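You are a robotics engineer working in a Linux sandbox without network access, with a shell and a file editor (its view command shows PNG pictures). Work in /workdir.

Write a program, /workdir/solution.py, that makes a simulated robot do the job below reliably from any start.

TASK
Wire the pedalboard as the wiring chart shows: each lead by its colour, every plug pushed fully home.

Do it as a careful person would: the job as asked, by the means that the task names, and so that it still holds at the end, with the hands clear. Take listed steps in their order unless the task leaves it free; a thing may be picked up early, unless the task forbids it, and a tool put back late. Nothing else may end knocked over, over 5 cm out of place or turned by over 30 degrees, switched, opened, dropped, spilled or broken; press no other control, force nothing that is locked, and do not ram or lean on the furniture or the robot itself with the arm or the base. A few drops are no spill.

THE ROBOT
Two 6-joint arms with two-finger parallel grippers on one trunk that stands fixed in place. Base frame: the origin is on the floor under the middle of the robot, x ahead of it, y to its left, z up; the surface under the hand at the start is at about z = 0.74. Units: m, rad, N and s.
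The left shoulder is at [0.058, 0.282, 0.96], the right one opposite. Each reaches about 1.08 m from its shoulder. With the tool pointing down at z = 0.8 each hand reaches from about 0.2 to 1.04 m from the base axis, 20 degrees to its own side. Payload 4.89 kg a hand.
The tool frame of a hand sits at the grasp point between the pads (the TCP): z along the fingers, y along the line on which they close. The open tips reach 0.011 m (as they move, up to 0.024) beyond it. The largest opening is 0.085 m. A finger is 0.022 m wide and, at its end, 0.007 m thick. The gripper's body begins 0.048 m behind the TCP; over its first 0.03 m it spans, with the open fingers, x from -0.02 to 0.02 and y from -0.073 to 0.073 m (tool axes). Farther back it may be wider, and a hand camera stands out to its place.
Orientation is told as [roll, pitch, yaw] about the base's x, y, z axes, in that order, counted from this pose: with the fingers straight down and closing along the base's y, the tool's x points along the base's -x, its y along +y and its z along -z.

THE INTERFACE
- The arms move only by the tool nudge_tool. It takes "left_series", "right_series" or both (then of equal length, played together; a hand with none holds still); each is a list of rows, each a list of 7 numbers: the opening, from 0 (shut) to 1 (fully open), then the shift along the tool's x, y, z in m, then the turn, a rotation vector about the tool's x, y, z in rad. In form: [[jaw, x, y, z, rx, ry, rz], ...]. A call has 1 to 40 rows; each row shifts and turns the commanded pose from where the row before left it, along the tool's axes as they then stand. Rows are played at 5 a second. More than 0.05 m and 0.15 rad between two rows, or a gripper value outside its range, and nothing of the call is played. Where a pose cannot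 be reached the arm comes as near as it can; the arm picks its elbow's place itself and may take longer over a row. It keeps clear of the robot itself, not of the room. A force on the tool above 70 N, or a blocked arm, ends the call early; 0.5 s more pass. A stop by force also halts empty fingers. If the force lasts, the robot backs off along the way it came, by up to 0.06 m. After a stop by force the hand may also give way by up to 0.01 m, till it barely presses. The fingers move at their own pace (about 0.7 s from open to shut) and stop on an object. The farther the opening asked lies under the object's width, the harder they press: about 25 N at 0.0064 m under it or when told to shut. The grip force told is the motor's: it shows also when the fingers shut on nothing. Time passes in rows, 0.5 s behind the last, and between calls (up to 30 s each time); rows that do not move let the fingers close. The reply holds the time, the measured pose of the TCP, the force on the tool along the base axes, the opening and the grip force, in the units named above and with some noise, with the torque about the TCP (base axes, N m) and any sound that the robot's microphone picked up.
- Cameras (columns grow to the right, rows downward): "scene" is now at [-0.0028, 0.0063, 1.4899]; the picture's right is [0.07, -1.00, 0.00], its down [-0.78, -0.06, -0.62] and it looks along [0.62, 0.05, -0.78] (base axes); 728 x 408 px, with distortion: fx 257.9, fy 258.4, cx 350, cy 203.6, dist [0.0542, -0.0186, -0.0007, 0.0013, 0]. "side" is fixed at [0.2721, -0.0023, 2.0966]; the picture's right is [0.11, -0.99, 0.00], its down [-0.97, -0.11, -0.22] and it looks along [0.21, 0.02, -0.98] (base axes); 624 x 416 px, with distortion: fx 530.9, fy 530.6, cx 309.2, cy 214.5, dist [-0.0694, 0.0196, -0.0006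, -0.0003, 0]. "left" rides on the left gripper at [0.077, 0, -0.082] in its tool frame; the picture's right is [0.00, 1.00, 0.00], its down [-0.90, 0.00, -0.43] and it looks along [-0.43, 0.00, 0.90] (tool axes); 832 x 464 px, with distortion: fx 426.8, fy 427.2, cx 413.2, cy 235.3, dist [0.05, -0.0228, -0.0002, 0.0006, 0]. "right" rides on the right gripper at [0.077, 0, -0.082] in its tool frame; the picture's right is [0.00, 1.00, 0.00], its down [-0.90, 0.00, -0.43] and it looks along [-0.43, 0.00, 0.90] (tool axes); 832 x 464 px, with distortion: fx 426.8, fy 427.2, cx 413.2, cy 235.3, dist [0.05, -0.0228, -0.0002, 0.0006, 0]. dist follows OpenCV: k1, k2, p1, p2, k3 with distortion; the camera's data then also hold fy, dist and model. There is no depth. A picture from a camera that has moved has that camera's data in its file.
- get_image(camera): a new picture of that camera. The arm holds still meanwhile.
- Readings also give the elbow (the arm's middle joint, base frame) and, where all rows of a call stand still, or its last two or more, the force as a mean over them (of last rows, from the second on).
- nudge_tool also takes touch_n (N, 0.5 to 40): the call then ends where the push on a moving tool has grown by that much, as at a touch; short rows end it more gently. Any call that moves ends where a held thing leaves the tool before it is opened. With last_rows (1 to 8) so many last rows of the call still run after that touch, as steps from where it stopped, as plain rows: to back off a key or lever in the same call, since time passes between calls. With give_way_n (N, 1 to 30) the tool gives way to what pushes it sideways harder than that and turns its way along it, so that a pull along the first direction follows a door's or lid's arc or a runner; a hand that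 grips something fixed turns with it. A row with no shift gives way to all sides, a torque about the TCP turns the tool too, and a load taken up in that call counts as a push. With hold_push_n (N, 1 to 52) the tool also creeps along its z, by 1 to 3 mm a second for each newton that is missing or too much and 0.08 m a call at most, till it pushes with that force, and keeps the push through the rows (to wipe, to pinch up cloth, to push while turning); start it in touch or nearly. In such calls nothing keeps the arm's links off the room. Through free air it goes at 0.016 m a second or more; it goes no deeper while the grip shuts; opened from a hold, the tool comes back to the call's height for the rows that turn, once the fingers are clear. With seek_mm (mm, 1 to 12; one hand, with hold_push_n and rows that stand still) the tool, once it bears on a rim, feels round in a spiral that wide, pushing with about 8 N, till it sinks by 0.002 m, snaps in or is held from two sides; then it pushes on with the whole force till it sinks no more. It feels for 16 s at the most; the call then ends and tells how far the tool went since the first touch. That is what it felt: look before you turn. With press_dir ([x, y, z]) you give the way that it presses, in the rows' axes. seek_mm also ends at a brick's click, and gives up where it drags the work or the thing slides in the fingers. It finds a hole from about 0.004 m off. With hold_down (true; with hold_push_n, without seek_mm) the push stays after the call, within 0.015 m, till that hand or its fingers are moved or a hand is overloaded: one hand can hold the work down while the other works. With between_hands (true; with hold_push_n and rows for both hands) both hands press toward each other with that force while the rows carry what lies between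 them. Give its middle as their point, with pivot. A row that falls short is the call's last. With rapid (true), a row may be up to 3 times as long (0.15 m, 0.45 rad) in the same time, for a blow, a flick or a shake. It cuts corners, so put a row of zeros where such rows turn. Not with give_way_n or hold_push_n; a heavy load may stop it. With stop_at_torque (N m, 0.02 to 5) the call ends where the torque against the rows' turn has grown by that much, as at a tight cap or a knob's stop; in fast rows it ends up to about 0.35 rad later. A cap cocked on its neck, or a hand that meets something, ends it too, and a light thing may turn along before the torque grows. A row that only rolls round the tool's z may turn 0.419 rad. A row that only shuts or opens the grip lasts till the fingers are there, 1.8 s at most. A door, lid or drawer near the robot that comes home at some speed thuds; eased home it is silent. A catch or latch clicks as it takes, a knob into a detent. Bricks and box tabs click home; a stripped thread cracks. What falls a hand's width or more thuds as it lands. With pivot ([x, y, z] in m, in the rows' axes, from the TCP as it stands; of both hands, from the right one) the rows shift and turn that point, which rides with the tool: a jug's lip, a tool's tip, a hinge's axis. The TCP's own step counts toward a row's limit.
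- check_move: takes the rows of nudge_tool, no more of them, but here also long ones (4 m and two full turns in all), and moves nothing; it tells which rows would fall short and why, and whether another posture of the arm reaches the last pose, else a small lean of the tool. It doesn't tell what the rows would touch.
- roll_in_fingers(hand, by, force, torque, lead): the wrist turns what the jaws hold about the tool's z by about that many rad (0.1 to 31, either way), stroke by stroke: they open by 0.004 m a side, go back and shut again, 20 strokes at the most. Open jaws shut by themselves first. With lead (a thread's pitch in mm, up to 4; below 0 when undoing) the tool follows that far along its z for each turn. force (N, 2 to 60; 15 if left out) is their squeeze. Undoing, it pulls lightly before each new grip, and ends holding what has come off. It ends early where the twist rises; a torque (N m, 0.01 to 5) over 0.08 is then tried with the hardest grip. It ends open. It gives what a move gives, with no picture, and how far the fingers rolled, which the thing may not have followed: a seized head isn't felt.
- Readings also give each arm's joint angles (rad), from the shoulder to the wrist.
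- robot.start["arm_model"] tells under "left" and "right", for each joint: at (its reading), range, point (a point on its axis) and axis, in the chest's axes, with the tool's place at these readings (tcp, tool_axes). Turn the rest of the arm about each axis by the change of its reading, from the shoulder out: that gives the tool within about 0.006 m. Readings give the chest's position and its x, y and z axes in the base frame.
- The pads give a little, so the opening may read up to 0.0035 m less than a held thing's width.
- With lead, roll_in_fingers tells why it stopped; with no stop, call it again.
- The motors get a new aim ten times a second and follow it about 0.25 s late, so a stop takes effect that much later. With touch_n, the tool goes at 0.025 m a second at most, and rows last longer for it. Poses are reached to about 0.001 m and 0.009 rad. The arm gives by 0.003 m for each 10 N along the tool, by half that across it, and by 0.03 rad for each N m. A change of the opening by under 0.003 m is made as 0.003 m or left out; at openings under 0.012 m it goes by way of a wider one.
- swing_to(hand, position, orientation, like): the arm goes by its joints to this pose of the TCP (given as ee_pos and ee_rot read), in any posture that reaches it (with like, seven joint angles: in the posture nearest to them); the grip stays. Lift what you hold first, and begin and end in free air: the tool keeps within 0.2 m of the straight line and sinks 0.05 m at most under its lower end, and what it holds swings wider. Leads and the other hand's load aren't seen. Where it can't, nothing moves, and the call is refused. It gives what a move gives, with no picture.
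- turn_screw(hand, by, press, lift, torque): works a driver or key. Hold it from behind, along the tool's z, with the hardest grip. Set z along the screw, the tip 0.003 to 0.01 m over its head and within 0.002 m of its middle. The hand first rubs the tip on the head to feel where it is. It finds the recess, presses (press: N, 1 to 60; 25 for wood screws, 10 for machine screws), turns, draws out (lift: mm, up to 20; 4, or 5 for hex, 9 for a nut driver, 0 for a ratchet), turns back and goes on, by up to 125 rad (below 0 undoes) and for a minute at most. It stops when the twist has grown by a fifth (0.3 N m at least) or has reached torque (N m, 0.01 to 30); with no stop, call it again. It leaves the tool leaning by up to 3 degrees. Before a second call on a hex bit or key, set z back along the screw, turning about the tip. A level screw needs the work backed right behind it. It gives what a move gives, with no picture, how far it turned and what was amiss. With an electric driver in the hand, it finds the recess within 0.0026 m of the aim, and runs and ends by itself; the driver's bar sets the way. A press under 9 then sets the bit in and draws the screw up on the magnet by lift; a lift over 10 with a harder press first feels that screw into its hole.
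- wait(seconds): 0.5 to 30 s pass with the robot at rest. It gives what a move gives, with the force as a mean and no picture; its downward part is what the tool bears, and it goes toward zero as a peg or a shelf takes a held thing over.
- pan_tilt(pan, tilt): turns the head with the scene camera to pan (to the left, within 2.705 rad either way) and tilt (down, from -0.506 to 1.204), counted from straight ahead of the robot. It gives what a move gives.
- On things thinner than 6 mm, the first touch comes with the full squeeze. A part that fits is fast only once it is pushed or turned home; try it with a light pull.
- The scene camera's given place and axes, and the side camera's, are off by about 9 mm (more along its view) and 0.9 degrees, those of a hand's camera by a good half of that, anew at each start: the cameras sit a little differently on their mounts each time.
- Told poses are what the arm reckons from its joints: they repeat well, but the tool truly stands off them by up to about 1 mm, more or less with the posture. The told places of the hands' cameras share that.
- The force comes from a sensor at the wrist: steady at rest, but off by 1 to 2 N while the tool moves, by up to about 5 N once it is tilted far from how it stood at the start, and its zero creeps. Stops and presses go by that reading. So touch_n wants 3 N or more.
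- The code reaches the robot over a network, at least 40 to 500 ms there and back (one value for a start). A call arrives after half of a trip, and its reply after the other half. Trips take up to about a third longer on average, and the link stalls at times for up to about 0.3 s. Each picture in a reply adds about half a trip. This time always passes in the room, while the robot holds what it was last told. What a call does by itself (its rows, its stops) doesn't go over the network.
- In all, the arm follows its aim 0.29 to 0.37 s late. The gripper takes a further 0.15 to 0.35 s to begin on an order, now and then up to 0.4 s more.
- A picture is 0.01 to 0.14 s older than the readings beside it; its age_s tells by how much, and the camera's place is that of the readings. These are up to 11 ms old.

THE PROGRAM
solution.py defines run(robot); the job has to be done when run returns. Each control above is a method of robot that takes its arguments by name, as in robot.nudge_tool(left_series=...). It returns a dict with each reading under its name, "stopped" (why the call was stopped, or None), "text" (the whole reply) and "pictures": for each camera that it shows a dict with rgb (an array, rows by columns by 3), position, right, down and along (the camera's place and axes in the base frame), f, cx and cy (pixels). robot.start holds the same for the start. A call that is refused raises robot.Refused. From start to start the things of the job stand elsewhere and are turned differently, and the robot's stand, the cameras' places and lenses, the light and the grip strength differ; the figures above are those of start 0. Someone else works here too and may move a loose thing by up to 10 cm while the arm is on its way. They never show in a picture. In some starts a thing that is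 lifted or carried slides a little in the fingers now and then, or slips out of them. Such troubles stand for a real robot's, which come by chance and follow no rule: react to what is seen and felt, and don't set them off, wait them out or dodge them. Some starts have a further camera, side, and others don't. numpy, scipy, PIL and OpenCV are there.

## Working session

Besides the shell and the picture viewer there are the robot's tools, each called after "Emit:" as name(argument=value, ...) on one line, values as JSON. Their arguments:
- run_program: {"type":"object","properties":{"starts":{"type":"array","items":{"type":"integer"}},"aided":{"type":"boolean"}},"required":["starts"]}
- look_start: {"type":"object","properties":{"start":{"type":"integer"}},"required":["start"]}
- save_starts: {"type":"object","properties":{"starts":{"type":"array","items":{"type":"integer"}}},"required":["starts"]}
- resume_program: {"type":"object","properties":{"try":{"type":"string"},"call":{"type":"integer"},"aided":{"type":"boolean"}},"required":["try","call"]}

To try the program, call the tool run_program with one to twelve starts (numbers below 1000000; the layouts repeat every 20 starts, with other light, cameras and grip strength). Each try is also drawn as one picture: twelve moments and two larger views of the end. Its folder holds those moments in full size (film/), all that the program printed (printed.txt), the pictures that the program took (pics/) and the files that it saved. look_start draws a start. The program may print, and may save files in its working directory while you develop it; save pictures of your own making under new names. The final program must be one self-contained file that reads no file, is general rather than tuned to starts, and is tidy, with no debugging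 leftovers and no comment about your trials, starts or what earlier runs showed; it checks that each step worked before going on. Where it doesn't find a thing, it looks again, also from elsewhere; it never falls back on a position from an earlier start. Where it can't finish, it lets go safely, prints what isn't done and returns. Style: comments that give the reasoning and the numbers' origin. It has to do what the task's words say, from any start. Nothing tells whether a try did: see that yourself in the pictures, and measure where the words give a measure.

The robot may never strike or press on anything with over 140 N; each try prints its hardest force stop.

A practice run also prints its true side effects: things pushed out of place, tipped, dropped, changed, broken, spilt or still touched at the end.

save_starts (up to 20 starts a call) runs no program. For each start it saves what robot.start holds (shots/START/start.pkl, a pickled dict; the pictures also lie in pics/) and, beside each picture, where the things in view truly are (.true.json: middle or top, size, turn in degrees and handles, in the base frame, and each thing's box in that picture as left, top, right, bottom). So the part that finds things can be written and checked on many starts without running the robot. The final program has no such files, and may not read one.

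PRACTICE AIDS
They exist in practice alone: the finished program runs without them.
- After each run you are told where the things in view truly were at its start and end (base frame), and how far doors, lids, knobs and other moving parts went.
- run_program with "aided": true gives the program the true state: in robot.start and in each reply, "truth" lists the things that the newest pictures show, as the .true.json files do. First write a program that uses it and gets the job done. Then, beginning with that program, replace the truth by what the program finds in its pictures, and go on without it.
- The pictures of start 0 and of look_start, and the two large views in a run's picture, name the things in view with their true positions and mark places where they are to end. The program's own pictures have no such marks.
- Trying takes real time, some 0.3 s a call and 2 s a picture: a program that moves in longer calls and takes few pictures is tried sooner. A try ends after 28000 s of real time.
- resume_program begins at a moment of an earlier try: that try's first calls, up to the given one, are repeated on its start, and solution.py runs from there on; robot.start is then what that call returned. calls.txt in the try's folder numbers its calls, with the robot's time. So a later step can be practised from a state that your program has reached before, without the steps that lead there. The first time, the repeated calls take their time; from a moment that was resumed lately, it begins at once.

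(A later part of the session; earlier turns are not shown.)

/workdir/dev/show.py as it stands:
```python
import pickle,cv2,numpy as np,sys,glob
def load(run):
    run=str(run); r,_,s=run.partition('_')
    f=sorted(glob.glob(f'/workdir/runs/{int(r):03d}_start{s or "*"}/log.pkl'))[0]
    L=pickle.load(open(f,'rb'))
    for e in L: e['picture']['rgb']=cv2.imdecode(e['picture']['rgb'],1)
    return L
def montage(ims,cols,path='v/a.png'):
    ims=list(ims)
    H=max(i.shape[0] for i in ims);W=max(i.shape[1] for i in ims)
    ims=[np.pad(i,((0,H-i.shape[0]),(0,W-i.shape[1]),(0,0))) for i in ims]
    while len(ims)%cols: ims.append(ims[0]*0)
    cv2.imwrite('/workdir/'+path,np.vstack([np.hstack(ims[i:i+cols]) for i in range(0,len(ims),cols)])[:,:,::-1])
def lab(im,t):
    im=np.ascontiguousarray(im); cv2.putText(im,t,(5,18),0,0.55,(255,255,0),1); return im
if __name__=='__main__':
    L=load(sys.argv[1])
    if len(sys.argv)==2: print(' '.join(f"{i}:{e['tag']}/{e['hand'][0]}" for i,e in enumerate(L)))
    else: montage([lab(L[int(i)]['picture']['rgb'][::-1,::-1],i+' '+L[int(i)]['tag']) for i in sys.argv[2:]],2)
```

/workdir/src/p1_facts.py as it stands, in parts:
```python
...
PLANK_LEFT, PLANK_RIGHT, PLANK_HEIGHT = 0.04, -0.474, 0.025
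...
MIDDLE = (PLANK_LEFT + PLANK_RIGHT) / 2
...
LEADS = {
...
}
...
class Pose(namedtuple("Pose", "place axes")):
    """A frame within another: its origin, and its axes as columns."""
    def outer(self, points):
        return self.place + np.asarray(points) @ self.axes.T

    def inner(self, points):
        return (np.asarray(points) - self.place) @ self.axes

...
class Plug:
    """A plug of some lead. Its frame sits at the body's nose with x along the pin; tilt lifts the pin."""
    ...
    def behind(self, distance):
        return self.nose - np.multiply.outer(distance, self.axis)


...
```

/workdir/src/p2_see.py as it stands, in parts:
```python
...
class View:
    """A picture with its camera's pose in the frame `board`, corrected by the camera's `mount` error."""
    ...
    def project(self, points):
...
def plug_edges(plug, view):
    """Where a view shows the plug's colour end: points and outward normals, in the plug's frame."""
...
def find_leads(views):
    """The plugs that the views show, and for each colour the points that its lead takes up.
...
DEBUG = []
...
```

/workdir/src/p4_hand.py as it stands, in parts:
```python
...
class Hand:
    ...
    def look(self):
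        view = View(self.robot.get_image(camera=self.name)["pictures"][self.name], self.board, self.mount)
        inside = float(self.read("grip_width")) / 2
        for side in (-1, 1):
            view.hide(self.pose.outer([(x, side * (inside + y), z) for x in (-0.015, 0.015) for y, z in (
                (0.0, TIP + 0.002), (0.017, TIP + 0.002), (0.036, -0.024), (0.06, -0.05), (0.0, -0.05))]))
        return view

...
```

```bash
cd /workdir; grep -v "^  ready\|^calib" runs/010_start18/trace.txt | sed "s/\[\('[A-Z0-9 ]*'\(, \)\?\)*\]/./" | cut -c1-150 | head -75
```

```text
round 8 . [(6.7, 46, 'SUPPLY 9 V'), (6.7, 96, 'TUNER 9 V'), (7.1, 27, 'DRIVE 18 V')]
SUPPLY 9 V l@48 y[ -91.7 -101.9    6. ] y-2.8 t1.3 46
 inspect l@59 y[ -91.6 -101.1    5.5] y-3.0 t0.5 0.904
 pick l@67 [0.  0.4 2.3] 0.0119 31.0
 sight l@70 0.753 [ 0.3 -1.5  0.3] [-0.3  0.7] [ 0.1 -0.2  0.1]
  entered [ 5.9  0.  -0.4] [ 1.8  0.4 -0.4] 0.1
  shoved [ -17.2 -112.    62.8] [-13.    2.5   3.1] True
round 8 . [(6.5, 102, 'TUNER 9 V'), (6.9, 27, 'DRIVE 18 V'), (7.5, 67, 'AMP IN')]
TUNER 9 V l@92 y[-82.9  25.7   5.7] y13.8 t1.0 102
 inspect l@103 y[-83.5  25.9   6.8] y13.7 t-0.5 0.899
 pick l@110 [ 0.3  0.  -0.1] 0.0119 30.7
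 sight l@113 0.6953 [ 0.3 -1.2  0.3] [-0.1  0.2] [ 0.1 -0.2  0.1]
  entered [0.6 0.4 0.3] [-0.1  0.1 -0.1] 0.3001
 sight l@119 0.7014 [ 0.  -0.1  0. ] [-0.2  0.1] [ 0.1 -0.   0.1]
  entered [4.5 0.  0.9] [ 1.9 -0.4 -0.9] 0.3002
  shoved [-18.5 -38.6  61.6] [-18.1  -0.6   3.3] True
round 8 . [(6.7, 27, 'DRIVE 18 V'), (6.8, 14, 'TUNER OUT'), (7.3, 93, 'AMP IN')]
DRIVE 18 V r@154 w[ -66.5 -350.7    6.3] y-10.6 t0.4 27
 inspect r@164 w[ -66.9 -349.6    6.1] y-10.7 t-0.7 0.8966
 pick r@172 [ 0.3  0.2 -0.8] 0.0119 30.6
 sight r@175 0.6757 [-0.3  1.  -0.4] [0.3 0.7] [-0.1  0.  -0.1]
  entered [ 3.5  0.7 -0.2] [-1.  -0.5 -0.3] 0.09751
  shoved [ -17.3 -270.3   60.5] [-18.7  -3.    4.3] True
round 8 . [(29.1, 21, 'SUPPLY 18 V'), (29.5, 85, 'AMP IN'), (29.6, 87, 'DRIVE OUT')]
SUPPLY 18 V l@210 w[ -44.8 -232.5    6. ] y-18.0 t0.5 21
 inspect l@221 w[ -45.4 -231.4    6. ] y-18.4 t-0.4 0.8907
 pick l@230 [ 0.9 -0.6  1.2] 0.0119 30.5
 sight l@232 0.7138 [-0.  -1.4 -0.1] [-0.1  0.7] [0. 0. 0.]
  entered [ 5.3 -0.1 -0.2] [ 2.  -0.2  0.1] 0.1002
  shoved [ -16.1 -159.6   62.1] [-15.4   0.9   5.8] True
round 7 . [(27.2, 89, 'AMP IN'), (27.2, 94, 'DRIVE OUT'), (27.6, -11, 'TUNER OUT')]
AMP IN r@270 b[ -21.7 -533.3    7. ] y27.5 t5.4 89
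 inspect r@279 b[ -22.9 -532.3    7.1] y25.4 t0.5 0.8907
 pick r@286 [ 0.1  0.6 -0.8] 0.0139 31.1
 sight r@290 0.7494 [-0.2  0.9 -0.3] [ 0.4 -0.1] [-0.  0.  0.]
  entered [14.4  0.6 -0.3] [ 2.4  1.1 -1.2] 0.3994
  shoved [ -16.8 -393.5   59.2] [-14.8  -0.3   2.8] True
round 7 . [(27.6, 35, 'AMP IN'), (28.0, -11, 'TUNER OUT'), (29.6, 7, 'DRIVE OUT')]
AMP IN r@324 b[  -2.4 -390.7   46. ] y-1.7 t-0.3 35
 inspect r@333 b[   1.2 -393.2   41.3] y-0.5 t-0.1 0.9698
 press r@341 0.0071
  shoved [ -47.6 -392.9   55.8] [-26.7  -3.8   4.7] True
round 7 . [(27.2, 36, 'DRIVE OUT'), (27.6, -11, 'TUNER OUT'), (56.9, 7, 'AMP IN')]
DRIVE OUT r@370 b[  -3.6 -389.5   46.8] y-1.9 t0.3 36
 inspect r@378 b[   1.3 -393.    40.6] y-0.5 t1.0 0.9686
 pick r@386 [ 0.3 -0.4 -1.7] 0.0139 30.6
 sight r@389 0.7661 [-0.   0.5 -0.1] [ 0.1 -1.9] [-0.1 -0.2 -0.1]
  entered [ 4.1 -0.1 -0.3] [ 0.  -0.6 -0.5] 0.2978
  shoved [ -18.  -309.3   58.2] [-16.   -0.6   1.5] True
round 7 . [(27.2, 42, 'AMP IN'), (27.6, -11, 'TUNER OUT')]
AMP IN r@426 b[ -76.5 -418.9    7.6] y-67.7 t-0.1 42
 inspect r@435 b[ -76.1 -417.7    7.4] y-67.9 t-0.4 0.8717
 pick r@442 [-0.3 -0.1 -1. ] 0.0139 30.6
 sight r@446 0.7566 [-0.4  0.8 -0.4] [0.1 0.8] [ 0.1 -0.   0.1]
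  entered [19.1  0.1  0.1] [ 1.4  0.2 -0.6] 0.1991
  shoved [ -17.  -393.6   60. ] [-18.8  -1.9   3.1] True
round 7 . [(27.2, -11, 'TUNER OUT')]
TUNER OUT l@482 r[-121.6 -281.3    7.4] y-11.5 t0.9 -11
 inspect l@494 r[-122.8 -280.1    7.9] y-12.2 t-0.5 0.885
 pick l@507 [ 0.6 -0.1  0.1] 0.0143 30.8
 sight l@512 0.7109 [-0.6 -0.4 -0.6] [-0.4  0.6] [ 0.  -0.2 -0. ]
  entered [9.7 1.  1.2] [-0.2  1.7  4.1] -0.2991
  shoved [-17.    0.5  69.5] [-26.    2.8  23.7] False
round 6 . [(3.7, 6, 'DRIVE IN'), (3.9, 11, 'TUNER OUT')]
DRIVE IN l@544 r[ -96.3 -165.9    7.3] y-38.6 t-0.0 6
 inspect l@555 r[ -97.  -164.7    7.5] y-38.3 t-0.5 0.8788
 pick l@563 [-0.1 -0.4  0.7] 0.0139 30.5
 sight l@566 0.7764 [-0.5 -1.1 -0.5] [-0.3  0.3] [0. 0. 0.]
  entered [18.7  0.1 -0.8] [ 0.6  0.  -0.2] 0.001037
  shoved [ -17.1 -229.6   61. ] [-16.7   1.1   4.7] True
round 6 . [(2.6, 7, 'TUNER OUT')]
TUNER OUT l@598 r[-19.3  -0.6  37.1] y2.6 t6.3 7
 inspect l@609 r[-21.6  -1.2  39. ] y2.9 t5.2 0.8928
 press l@616 0.0071
  shoved [-67.3  -4.   46.5] [-4.5  1.8  3.3] True
```

```bash
cd /workdir; cat > dev/lab.py <<'E'
import sys,glob; sys.path.insert(0,'/workdir/dev')
from show import load,montage,lab
for f in sorted(glob.glob('/workdir/src/p[1-4]*.py')): exec(compile(open(f).read(),f,'exec'))
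np.set_printoptions(precision=1,suppress=True,linewidth=200)
def trace(*a): pass
def view_of(e):
    v=View(e['picture'],Pose(*e['board']),e['mount'])
    class H(Hand):
        pose=Pose(*e['tool'])
        def __init__(s): s.name=e['hand']; s.board=Pose(*e['board']); s.mount=e['mount']; s.robot=s
        def get_image(s,camera): return {'pictures':{camera:e['picture']}}
        def read(s,w): return e['width']
    return H().look()
def true_board(L):
    b=np.mean([e['board'][0] for e in L[12:]],axis=0)
    return Pose(np.array([round(b[0]-0.002,2)+0.002+0.0003,round(b[1],2),0.74]),np.eye(3))
def true_plugs(truth,B):
    out=[]
    for t in truth or []:
        if not t['name'].endswith(' plug'): continue
        c=t['name'].split()[0]; k=LEADS[c].kind
        p=Plug(c,B.inner(t['centre']),np.radians(t['yaw']+90),np.radians(t['tilt']-90))
        out.append(Plug(c,p.behind(-(k.body+0.010-k.pin)/2),p.yaw,p.tilt))
    return out
def overlay(view,plugs,box=70,scale=4,at=None):
    c=view.project(plugs[0].middle if at is None else at); x0,y0=int(c[0]-box*0.6),int(c[1]-box)
    im=np.pad(view.rgb,((200,200),(200,200),(0,0)))[y0+200:y0+200+2*box,x0+200:x0+200+int(1.2*box)]
    im=cv2.resize(im,None,fx=scale,fy=scale,interpolation=cv2.INTER_CUBIC)
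    for p,col in zip(plugs,((0,255,0),(255,0,255))):
        for u in view.project(p.pose.outer(plug_edges(p,view)[0])):
            cv2.circle(im,(int((u[0]-x0+0.5)*scale),int((u[1]-y0+0.5)*scale)),1,col,-1)
    return im[::-1,::-1]
def diff(p,q):
    return np.r_[q.pose.inner(p.middle)*1000+[q.kind.body*500,0,0],np.degrees([(p.yaw-q.yaw+np.pi)%(2*np.pi)-np.pi,p.tilt-q.tilt])]
def topmap(plugs,cords):
    im=np.full((520,1120,3),90,np.uint8)
    px=lambda p:(int((MIDDLE+0.56-p[1])*1000),int((0.16-p[0])*1000))
    for c,col in dict(red=(255,40,40),yellow=(255,220,0),white=(255,255,255),blue=(60,120,255)).items():
        for p in cords[c][np.argsort(cords[c][:,2])]:
            cv2.circle(im,px(p),1,tuple(int(k*(0.55+min(p[2],0.045)*10)) for k in col),-1)
    for p in plugs: cv2.arrowedLine(im,px(p.tail),px(p.behind(-p.kind.pin)),(0,255,0),1)
    cv2.rectangle(im,px((0,PLANK_LEFT)),px((0.13,PLANK_RIGHT)),(0,0,0),1)
    return im
def surveys(L):
    out=[];prev=False
    for e in L:
        if e['tag']=='survey':
            if not prev: out.append([])
            out[-1].append(e)
        prev=e['tag']=='survey'
    return out
def shade(v): return np.where(v.hidden[...,None]>0,v.rgb//2+np.uint8([0,40,0]),v.rgb)[::-1,::-1]
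E
python3 - <<'E'
exec(open('/workdir/dev/lab.py').read())
L=load('10_18'); S=surveys(L); B=true_board(L)
E=S[4][:4]; V=[view_of(e) for e in E]
P,C=find_leads(V); print(DEBUG)
montage([shade(v) for v in V]+[cv2.resize(topmap(P,C),None,fx=0.74,fy=0.74)],2)
E
```

```text
[('red', [0.78, 0.39]), ('yellow', [0.83]), ('white', [0.32, 0.85, 0.84, 0.55, 0.61]), ('blue', [0.84, 0.82])]
```

View /workdir/v/a.png

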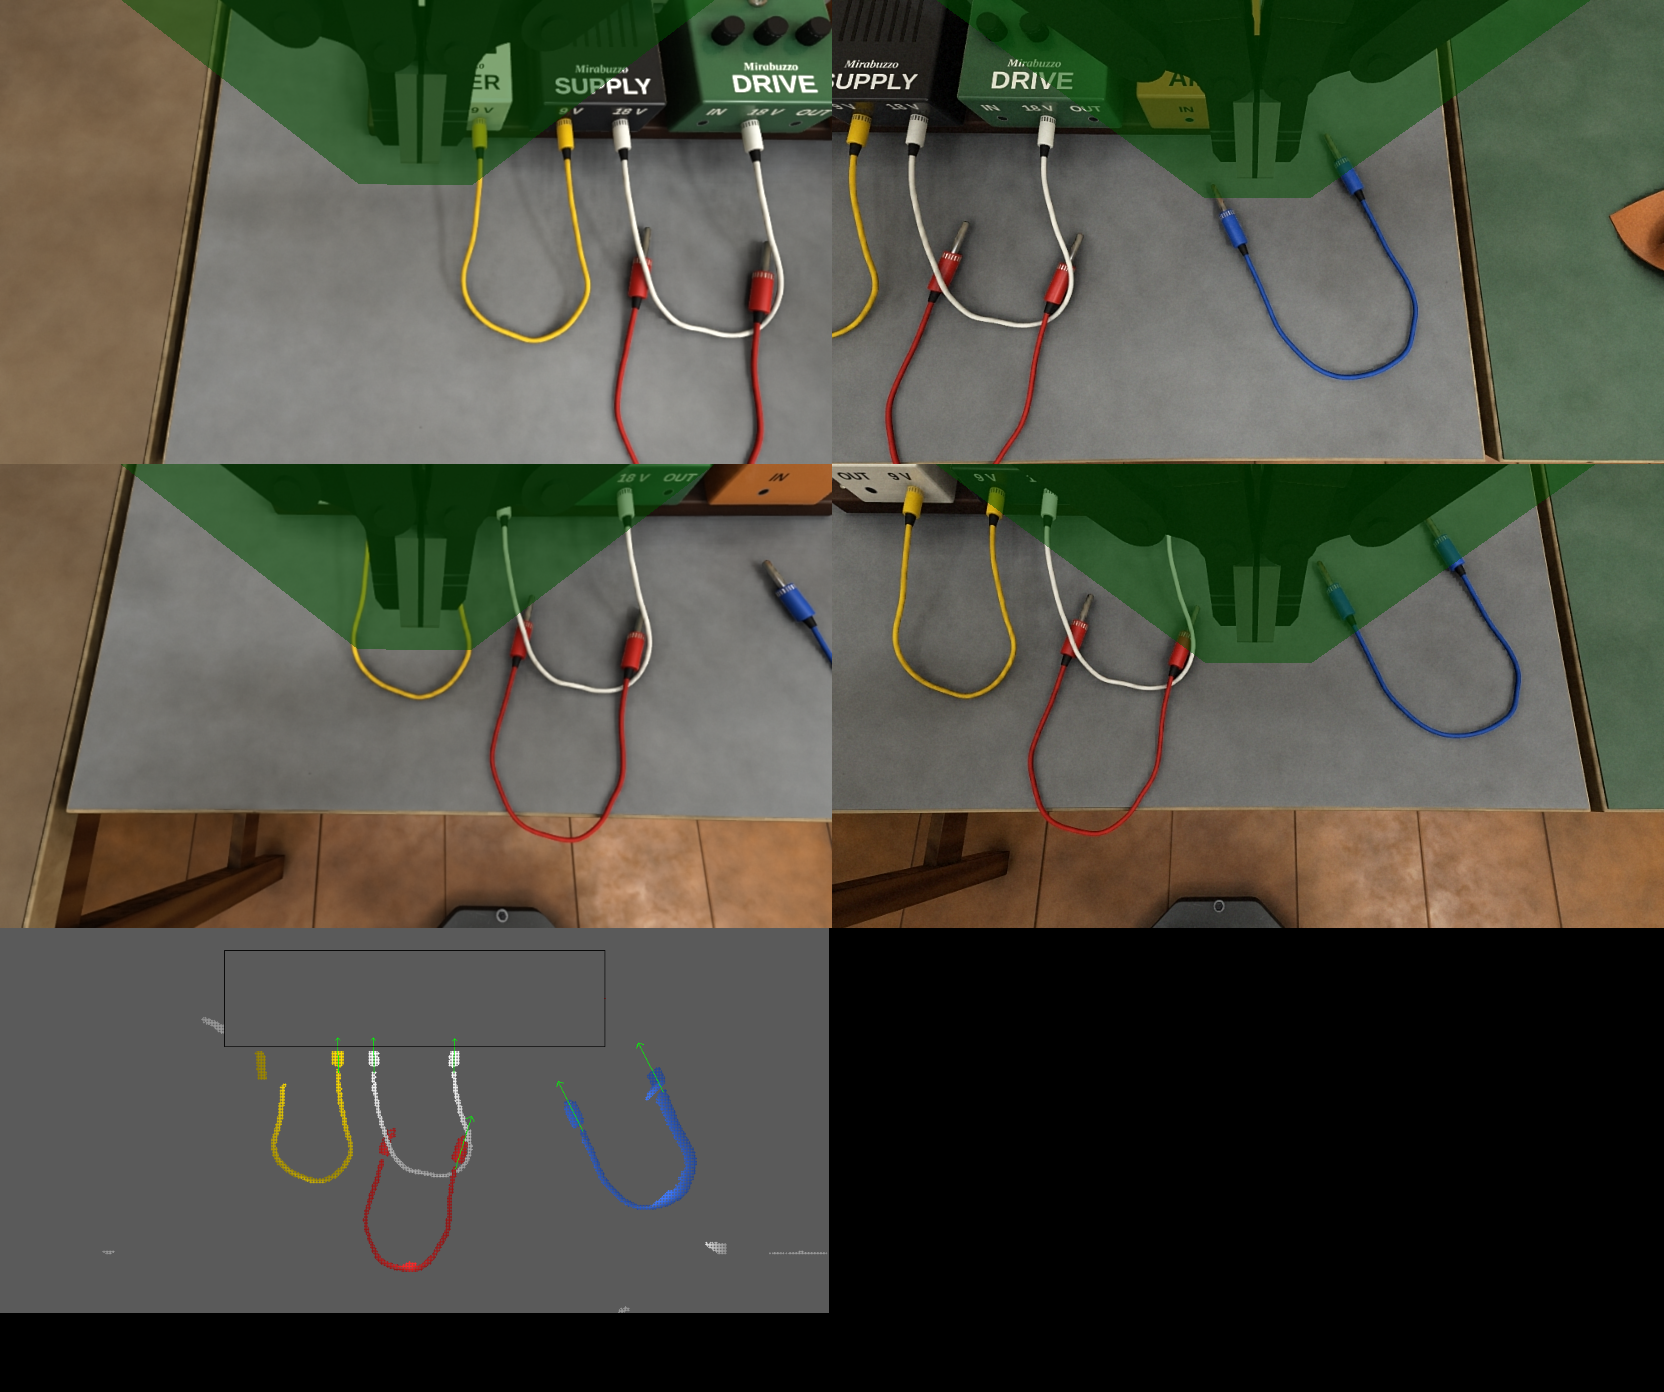

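```bash
cd /workdir; ls; wc -l src/* dev/*; cat src/p1_facts.py src/p2_see.py
```

```text
build.py
dev
pics
runs
shots
solution.py
src
start0
v
    134 src/p1_facts.py
    269 src/p2_see.py
    113 src/p3_plan.py
    112 src/p4_hand.py
    232 src/p5_job.py
      0 dev/__pycache__
     78 dev/aided2.py
    168 dev/core.py
      9 dev/full.py
     70 dev/geo0.py
     52 dev/lab.py
     33 dev/lib0.py
     96 dev/plan.py
     92 dev/rig.py
     19 dev/show.py
     14 dev/t1.py
     19 dev/t2.py
     27 dev/t3.py
     38 dev/t4.py
     22 dev/t5.py
     13 dev/t6.py
     34 dev/tail.py
     26 dev/x1.py
     15 dev/x2.py
   1685 total
"""Wire the pedalboard: four leads, eight plugs, each pushed home in its socket.

The head camera finds the board, and the board's sockets then calibrate both hand cameras. From there
on the program works in rounds: survey the bench, choose the plug whose turn leaves the most room for
the rest, and seat it. Each round starts from new pictures, so whatever slipped, fell or was moved is
simply dealt with in a later one.

Lengths are in m, angles in rad. Unless said otherwise, places are in the board's frame: the origin on
the bench below the TUNER OUT socket, x into the sockets, y to the left, z up.
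"""
from collections import namedtuple
from functools import cached_property, lru_cache

import cv2
import numpy as np
from scipy.optimize import least_squares
from scipy.spatial.transform import Rotation

AHEAD, LEFT, UP = np.eye(3)

# The board's build, measured by triangulation in hand camera pictures.
BENCH_Z = 0.74  # In the base frame, from the task.
SOCKET_Z = 0.0412
SOCKET_Y = {
    "TUNER OUT": 0.0, "TUNER 9 V": -0.040, "SUPPLY 9 V": -0.113, "SUPPLY 18 V": -0.161,
    "DRIVE IN": -0.231, "DRIVE 18 V": -0.270, "DRIVE OUT": -0.309, "AMP IN": -0.393,
}
PEDALS = (  # Left edge, right edge, height, colour.
    (0.020, -0.063, 0.070, (200, 200, 185)),
    (-0.089, -0.187, 0.068, (35, 35, 38)),
    (-0.212, -0.328, 0.072, (45, 105, 60)),
    (-0.354, -0.454, 0.078, (185, 110, 45)),
)
PLANK_LEFT, PLANK_RIGHT, PLANK_HEIGHT = 0.04, -0.474, 0.025
PLANK_COLOUR, BENCH_COLOUR = (30, 18, 15), (80, 82, 85)
MIDDLE = (PLANK_LEFT + PLANK_RIGHT) / 2

# The leads, measured likewise. A plug is a metal pin, a coloured body and a tapering black boot.
Kind = namedtuple("Kind", "radius body pin")
JACK = Kind(0.007, 0.034, 0.030)
BARREL = Kind(0.006, 0.026, 0.010)
BOOT, BOOT_RADIUS = 0.0105, 0.0035
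ROUNDING = 0.0008  # Of the body's two rims.
CORD_LENGTH, CORD_RADIUS = 0.33, 0.002
SEAT = 0.0006  # The nose of a seated body lies this far behind the plane of the socket's ring.

# The wiring chart: each lead's plugs, its left and its right socket, and the weights on red, green and
# blue that bring out its colour.
Lead = namedtuple("Lead", "kind sockets tint")
LEADS = {
    "red": Lead(JACK, ("TUNER OUT", "DRIVE IN"), (1.2, -1.2, 0.0)),
    "yellow": Lead(BARREL, ("TUNER 9 V", "SUPPLY 9 V"), (0.5, 0.5, -1.0)),
    "white": Lead(BARREL, ("SUPPLY 18 V", "DRIVE 18 V"), (0.25, 0.25, 0.3)),
    "blue": Lead(JACK, ("DRIVE OUT", "AMP IN"), (-1.0, -0.6, 1.6)),
}

# The gripper.
FULL_GAP = 0.085
TIP = 0.024  # Nearly shut fingers reach this far beyond the TCP.
LEAN = 0.15  # Leaning forward adds 36 mm of reach; more would take the pads' front off a lying plug.
STIFFNESS = 3200  # N/m of the arm along a plug.
GRIP_BACK = 0.016  # Half a finger's width and 5 mm of air to the pedal's face, counted from the nose.
PLAY = 0.010  # The open jaws leave 5 mm on each side of a body.
STANDOFF = 0.012  # From this far the pin no longer hides the socket from the camera.
CARRY_Z = 0.062  # A carried plug passes 7 mm above a seated one.


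# ---------------------------------------------------------------- geometry

def unit(v):
    return v / np.linalg.norm(v, axis=-1, keepdims=True)


def turn_z(angle):
    return Rotation.from_rotvec(angle * UP).as_matrix()


def grid(origin, row_axis, rows, column_axis, columns):
    return origin + rows[:, None, None] * row_axis + columns[None, :, None] * column_axis


def socket_place(name):
    return np.array([0.0, SOCKET_Y[name], SOCKET_Z])


class Pose(namedtuple("Pose", "place axes")):
    """A frame within another: its origin, and its axes as columns."""

    def outer(self, points):
        return self.place + np.asarray(points) @ self.axes.T

    def inner(self, points):
        return (np.asarray(points) - self.place) @ self.axes

    def then(self, pose):
        return Pose(self.outer(pose.place), self.axes @ pose.axes)

    def inverse(self):
        return Pose(self.inner(np.zeros(3)), self.axes.T)

    def shifted(self, by):
        return Pose(self.place + by, self.axes)


def tool_pose(place, yaw=0.0, lean=0.0):
    """The tool pointing down, leant forward and then turned about the vertical."""
    return Pose(np.asarray(place, float), Rotation.from_euler("yz", [np.pi - lean, yaw]).as_matrix())


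def plug_axes(yaw, tilt):
    return Rotation.from_euler("yz", np.stack([-tilt, yaw], axis=-1)).as_matrix()


class Plug:
    """A plug of some lead. Its frame sits at the body's nose with x along the pin; tilt lifts the pin."""

    def __init__(self, colour, nose, yaw=0.0, tilt=0.0):
        self.colour, self.kind = colour, LEADS[colour].kind
        self.nose, self.yaw, self.tilt = np.array(nose, float), (yaw + np.pi) % (2 * np.pi) - np.pi, tilt
        self.pose = Pose(self.nose, plug_axes(yaw, tilt))
        self.axis = self.pose.axes[:, 0]
        self.middle, self.tail = self.behind(self.kind.body / 2), self.behind(self.kind.body + BOOT)

    @classmethod
    def at(cls, colour, pose):
        x, y, z = pose.axes[:, 0]
        return cls(colour, pose.place, np.arctan2(y, x), np.arcsin(z))

    def behind(self, distance):
        return self.nose - np.multiply.outer(distance, self.axis)


def seated(colour, socket):
    return Plug(colour, socket_place(socket) + SEAT * AHEAD)


# ---------------------------------------------------------------- pictures

class View:
    """A picture with its camera's pose in the frame `board`, corrected by the camera's `mount` error."""

    def __init__(self, picture, board=Pose(np.zeros(3), np.eye(3)), mount=np.zeros(6)):
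        self.picture = picture
        self.rgb = np.asarray(picture["rgb"])
        told = Pose(np.asarray(picture["position"]), np.stack([picture[k] for k in ("right", "down", "along")], axis=1))
        self.hidden = np.zeros(self.rgb.shape[:2], np.uint8)
        self.camera = board.inverse().then(told).then(Pose(mount[:3], Rotation.from_rotvec(mount[3:]).as_matrix()))

    def project(self, points):
        pic = self.picture
        q = self.camera.inner(points)
        depth = np.maximum(q[..., 2], 1e-3)
        x, y = q[..., 0] / depth, q[..., 1] / depth
        k1, k2, p1, p2, k3 = map(float, pic.get("dist", np.zeros(5)))
        r2 = np.minimum(x * x + y * y, 2.0)  # The lens model folds back far outside the picture.
        gain = 1 + r2 * (k1 + r2 * (k2 + r2 * k3))
        u = x * gain + 2 * p1 * x * y + p2 * (r2 + 2 * x * x)
        v = y * gain + p1 * (r2 + 2 * y * y) + 2 * p2 * x * y
        return np.stack([pic["f"] * u + pic["cx"], pic.get("fy", pic["f"]) * v + pic["cy"]], axis=-1)

    def sample(self, image, points, outside=0.0):
        """The image's values at a two-dimensional array of points."""
        return cv2.remap(image, self.project(points).astype(np.float32), None, cv2.INTER_LINEAR,
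                         borderMode=cv2.BORDER_CONSTANT, borderValue=(outside,) * 4)

    def sees(self, points, margin=0):
        uv = self.project(points)
        return np.all((uv >= margin) & (uv < np.array(self.rgb.shape[1::-1]) - margin), axis=-1)

    def hide(self, corners):
        """Mark what lies behind a convex part of the robot as unseen."""
        cv2.fillConvexPoly(self.hidden, cv2.convexHull(self.project(corners).astype(np.int32)), 1)

    @cached_property
    def balanced(self):
        """The picture divided by the colour of the grey bench, which takes out brightness and cast."""
        rgb = cv2.GaussianBlur(self.rgb.astype(np.float32), (0, 0), 0.7)
        bench = grid(np.zeros(3), AHEAD, np.arange(-0.26, -0.01, 0.005), LEFT, MIDDLE + np.arange(-0.4, 0.4, 0.005))
        seen = self.sees(bench)
        return rgb / np.median(self.sample(rgb, bench)[seen] if seen.sum() > 50 else rgb.reshape(-1, 3), axis=0)

    def tint(self, colour):
        """How much of a lead's colour each pixel holds. It is linear, so a blurred edge stays in its place."""
        return self.balanced @ np.float32(LEADS[colour].tint)

    def lead_pixels(self):
        """Bit i of a pixel is set where it may show lead i; all bits are set where the fingers hide it."""
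        r, g, b = cv2.split(self.balanced)
        least, value = np.minimum(np.minimum(r, g), b), np.maximum(np.maximum(r, g), b) + 0.25
        # Divided by the brightness, the coloured leads give 0.5 to 0.7 even in shadow, wood and tiles
        # under 0.3. White is 1.8 times as bright as the bench next to it.
        around = cv2.medianBlur(np.clip(80 * least, 0, 255).astype(np.uint8), 51) / 80
        shows = {"red": r - np.maximum(g, b) > 0.36 * value, "yellow": np.minimum(r, g) - b > 0.33 * value,
                 "white": (least > 1.3 * np.maximum(around, 0.8)) & (least > 0.7 * (value - 0.25)),
                 "blue": b - np.maximum(r, g) > 0.25 * value}
        return sum((cv2.dilate(shows[colour].astype(np.uint8), np.ones((3, 3), np.uint8)) | self.hidden) << i
                   for i, colour in enumerate(LEADS))


def plug_edges(plug, view):
    """Where a view shows the plug's colour end: points and outward normals, in the plug's frame."""
    radius, body, _ = plug.kind
    eye = plug.pose.inner(view.camera.place)
    facing = np.arctan2(eye[2], eye[1])
    points, normals = [], []

    def spoke(angle):
        return np.stack([0 * angle, np.cos(facing + angle), np.sin(facing + angle)], axis=-1)

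    def arc(x, size, angles, outward, rounding=0.0):
        rim = (x - outward * rounding) * AHEAD + (size - rounding) * spoke(angles)
        normal = unit(np.cross(spoke(angles + np.pi / 2), rim - eye))
        normals.append(normal * np.sign(normal[:, :1]) * outward)
        points.append(rim + rounding * normals[-1])

    for side in (-1, 1):
        normals.append(spoke(np.full(8, side * np.arccos(min(1.0, radius / np.hypot(*eye[1:]))))))
        points.append(np.outer(np.linspace(-body + 0.002, -0.002, 8), AHEAD) + radius * normals[-1])
    near, far = np.linspace(-1.2, 1.2, 10), np.pi + np.array([-1.4, -1.25, -1.1, 1.1, 1.25, 1.4])
    arc(0.0, radius, near if eye[0] < 0 else far, 1, ROUNDING)
    if eye[0] < -body:
        arc(-body, radius, far, -1, ROUNDING)
        arc(-body, BOOT_RADIUS, near, -1)
    else:
        arc(-body, radius, near, -1, ROUNDING)
    arc(-body - BOOT, CORD_RADIUS, near[2:-2], 1)
    return np.vstack(points), np.vstack(normals)


def edge_match(plug, views, offsets, width):
    """How well the plug's outline, moved by each row of offsets, lies on colour edges: 0 to about 1.

    An offset is a shift of the body's middle along the plug's axes, a yaw and a tilt.
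    """
    axes = plug_axes(plug.yaw + offsets[:, 3], plug.tilt + offsets[:, 4])
    noses = plug.middle + offsets[:, :3] @ plug.pose.axes.T + axes[:, :, 0] * plug.kind.body / 2
    matches = []
    for view in views:
        points, normals = plug_edges(plug, view)
        pixel = np.linalg.norm(plug.middle - view.camera.place) / view.picture["f"]
        step = max(width, pixel) * normals
        image = view.tint(plug.colour)
        if width > 1.5 * pixel:
            image = cv2.GaussianBlur(image, (0, 0), 0.6 * width / pixel)
        inside, outside = (view.sample(image, noses[:, None] + p @ axes.transpose(0, 2, 1))
                           for p in (points - step, points + step))
        matches.append(np.tanh((inside - outside) / 0.5).mean(axis=1))
    return np.mean(matches, axis=0)


def fit_plug(plug, views, spread):
    """The best matching pose near the given one, and its match (a cross-entropy search, coarse to fine)."""
    random = np.random.default_rng(0)
    covariance = np.diag(np.square(spread))
    for width in np.geomspace(max(spread[:3]) / 2, 0.0002, 14):
        offsets = random.multivariate_normal(np.zeros(5), covariance, 400)
        if len(views) == 1:  # One picture tells the distance too poorly, so that stays as given.
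            ray = unit(plug.middle - views[0].camera.place) @ plug.pose.axes
            offsets[:, :3] -= np.outer(offsets[:, :3] @ ray, ray)
        best = offsets[np.argsort(edge_match(plug, views, offsets, width))[-40:]]
        covariance = 0.3 * covariance + 0.7 * best.T @ best / len(best)
        *shift, yaw, tilt = best.mean(axis=0)
        moved = Plug(plug.colour, plug.middle + plug.pose.axes @ shift, plug.yaw + yaw, plug.tilt + tilt)
        plug = Plug(plug.colour, moved.behind(-plug.kind.body / 2), moved.yaw, moved.tilt)
    return plug, float(edge_match(plug, views, np.zeros((1, 5)), 0.001)[0])


def find_leads(views):
    """The plugs that the views show, and for each colour the points that its lead takes up.

    Space is carved: a cell belongs to a lead if every view that sees the cell shows that colour there.
    """
    cell = 0.002
    xs, ys = np.arange(-0.36, 0.16, cell), MIDDLE + np.arange(-0.56, 0.56, cell)
    cells = np.stack([grid(z * UP, AHEAD, xs, LEFT, ys) for z in np.arange(0.002, 0.052, 0.004)])
    bits, witnesses = np.full(cells.shape[:3], 255, np.uint8), np.zeros(cells.shape[:3], np.uint8)
    for view in views:
        pixels = view.lead_pixels() | (1 - view.hidden) << 7
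        for layer, points in enumerate(cells):
            shown = cv2.remap(pixels, view.project(points).astype(np.float32), None, cv2.INTER_NEAREST, borderValue=127)
            bits[layer] &= shown
            witnesses[layer] += shown >> 7
    x, y, z = np.moveaxis(cells, -1, 0)
    on_board = (x > -0.007) & (y < PLANK_LEFT) & (y > PLANK_RIGHT)
    bits[on_board | (witnesses < np.where(z < 0.008, 1, 2))] = 0  # One view will do for what lies flat.

    plugs, cords = [], {}
    disc = cv2.getStructuringElement(cv2.MORPH_ELLIPSE, (5, 5))  # 10 mm: fits in a body, not in a cord.
    for i, colour in enumerate(LEADS):
        taken = bits >> i & 1
        cores = np.stack([cv2.erode(layer, disc) for layer in taken])
        count, blobs = cv2.connectedComponents(cores.max(axis=0))
        found = [plug_around(colour, cells[(blobs == blob) & (cores > 0)].mean(axis=0), views)
                 for blob in range(1, count) if (blobs == blob).sum() < 400]
        best = []
        for plug, match in sorted(found, key=lambda pair: -pair[1]):
            if match > 0.58 and all(np.linalg.norm(plug.middle - other.middle) > 0.01 for other in best):
                best.append(plug)
        DEBUG.append((colour, [round(m, 2) for _, m in found]))
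        plugs += best[:2]
        cords[colour] = cells[taken > 0]
    return plugs, cords

DEBUG = []

def plug_around(colour, middle, views):
    """The plug whose body is roughly at `middle`, whichever way it points, and its match."""
    views = [v for v in views if v.sees(middle, 12) and not v.sample(v.hidden, middle[None, None]).any()]
    if not views:
        return None, 0.0
    guesses = [Plug(colour, middle + turn_z(yaw) @ AHEAD * LEADS[colour].kind.body / 2, yaw)
               for yaw in np.radians(np.arange(0, 180, 15))]
    guess = max(guesses, key=lambda p: edge_match(p, views, np.zeros((1, 5)), 0.004)[0])
    turned = Plug(colour, guess.behind(guess.kind.body), guess.yaw + np.pi)
    return max((fit_plug(p, views, (0.004, 0.002, 0.003, 0.15, 0.05)) for p in (guess, turned)), key=lambda f: f[1])


def board_colours():
    """Points on the board and on the bench before it, and the logarithms of their colours."""
    parts = []

    def patch(origin, axis, length, y_left, y_right, rgb):
        points = grid(origin, axis, np.arange(0.003, length, 0.008), LEFT, np.arange(y_right + 0.003, y_left, 0.008))
        parts.append(np.hstack(np.broadcast_arrays(points.reshape(-1, 3), np.log(np.add(rgb, 20.0)))))

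    for y_left, y_right, height, rgb in PEDALS:
        patch(height * UP, AHEAD, 0.04, y_left, y_right, rgb)
        patch(PLANK_HEIGHT * UP, UP, height - PLANK_HEIGHT, y_left, y_right, 0.8 * np.array(rgb))
    for one, other in zip(PEDALS, PEDALS[1:]):
        patch(PLANK_HEIGHT * UP, UP, 0.005, one[1], other[0], PLANK_COLOUR)
    patch(np.zeros(3), UP, PLANK_HEIGHT, PLANK_LEFT, PLANK_RIGHT, PLANK_COLOUR)
    patch(np.zeros(3), -AHEAD, 0.02, PLANK_LEFT, PLANK_RIGHT, BENCH_COLOUR)
    return np.split(np.vstack(parts), 2, axis=1)


def find_board(view):
    """The board's pose in the base frame at which its colours correlate best with a view, and how well."""
    points, colours = board_colours()
    image = np.log(cv2.GaussianBlur(view.rgb.astype(np.float32), (0, 0), 1.5) + 20)
    best = np.array([0.8, 0.0, 0.0])  # The first pass covers all that the hands can reach on the bench.
    for steps, counts, thin in (((0.012, 0.02, 0.06), (25, 16, 7), 5), ((0.002, 0.003, 0.012), (7, 7, 5), 1)):
        xs, ys, yaws = (at + step * np.arange(-n, n + 1) for at, step, n in zip(best, steps, counts))
        places = grid(BENCH_Z * UP, AHEAD, xs, LEFT, ys).reshape(-1, 3)
        wanted = colours[::thin] - colours[::thin].mean(axis=0)
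        score = -1.0
        for yaw in yaws:
            seen = view.sample(image, places[:, None] + (points[::thin] - MIDDLE * LEFT) @ turn_z(yaw).T,
                               float(np.median(image)))
            seen -= seen.mean(axis=1, keepdims=True)
            match = (seen * wanted).sum(axis=(1, 2)) / np.sqrt((seen ** 2).sum(axis=(1, 2)) * (wanted ** 2).sum() + 1)
            if match.max() > score:
                score, best = match.max(), np.r_[places[match.argmax(), :2], yaw]
    axes = turn_z(best[2])
    return Pose(np.r_[best[:2], BENCH_Z] - MIDDLE * axes[:, 1], axes), score


def find_sockets(view, names, reach):
    """Where the view shows these empty sockets on the plane of the faces, within reach of their places."""
    cell, half = 0.0002, 28
    span = np.arange(-round(reach / cell) - half, round(reach / cell) + half + 1) * cell
    radius = np.hypot(*np.mgrid[-half:half + 1, -half:half + 1]) * cell
    disc = (radius <= half * cell).astype(np.float32)
    grey = view.rgb.astype(np.float32).mean(axis=2)
    scores = {}
    for name in names:
        if not view.sees(socket_place(name), 15):
            continue
        hole = 0.0029 if name.endswith("V") else 0.0033
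        # A dark hole, a thin bright ring, and a face of any shade: both contrasts are fitted freely.
        shapes = np.stack([disc, disc * np.clip((radius - hole) / 0.0008 + 0.5, 0, 1),
                           disc * np.exp(-0.5 * ((radius - hole - 0.0005) / 0.0005) ** 2)], axis=-1)
        basis, signs = np.linalg.qr(shapes.reshape(-1, 3))
        basis = (basis * np.sign(np.diag(signs))).reshape(shapes.shape).astype(np.float32)
        points = grid(socket_place(name), UP, span, LEFT, span)
        patch = view.sample(grey, points)
        level, step, ring = (cv2.matchTemplate(patch, basis[..., i].copy(), cv2.TM_CCORR) for i in range(3))
        variance = cv2.matchTemplate(patch ** 2, disc, cv2.TM_CCORR) - level ** 2
        explained = np.maximum(step, 0) ** 2 + np.maximum(ring, 0) ** 2
        scores[name] = (explained / (variance + 4.0 * disc.sum()), points[half:-half, half:-half])
    if not scores:
        return {}
    # All sockets are off by nearly the same amount, which tells them from the letters above them.
    votes = sum(cv2.dilate(score, np.ones((21, 21), np.uint8)) + 0.1 * score for score, _ in scores.values())
    window = cv2.dilate((votes == votes.max()).astype(np.uint8), np.ones((31, 31), np.uint8))
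    found = {}
    for name, (score, points) in scores.items():
        _, best, _, (column, row) = cv2.minMaxLoc(score * window)
        if best > 0.6:
            found[name] = points[row, column]
    return found


def adjust(sightings, board):
    """The board's pose and the camera's mount error that best explain (picture, {socket: pixel}) pairs."""
    def misfit(x):
        pixels = [View(picture, Pose(x[:3], turn_z(x[3])), x[4:]).project([socket_place(name) for name in found])
                  - list(found.values()) for picture, found in sightings]
        # The priors are the task's figures for the arm's error and for a hand camera's.
        return np.r_[np.concatenate(pixels).ravel() / 0.3, (x[2] - BENCH_Z) / 0.0005, x[4:7] / 0.005, x[7:] / 0.01]

    start = np.r_[board.place, np.arctan2(board.axes[1, 0], board.axes[0, 0]), np.zeros(6)]
    fit = least_squares(misfit, start, loss="soft_l1", f_scale=2.0, x_scale=0.001)
    return Pose(fit.x[:3], turn_z(fit.x[3])), fit.x[4:], 0.3 * float(np.median(np.abs(fit.fun[:-7])))wc: dev/__pycache__: Is a directory
```

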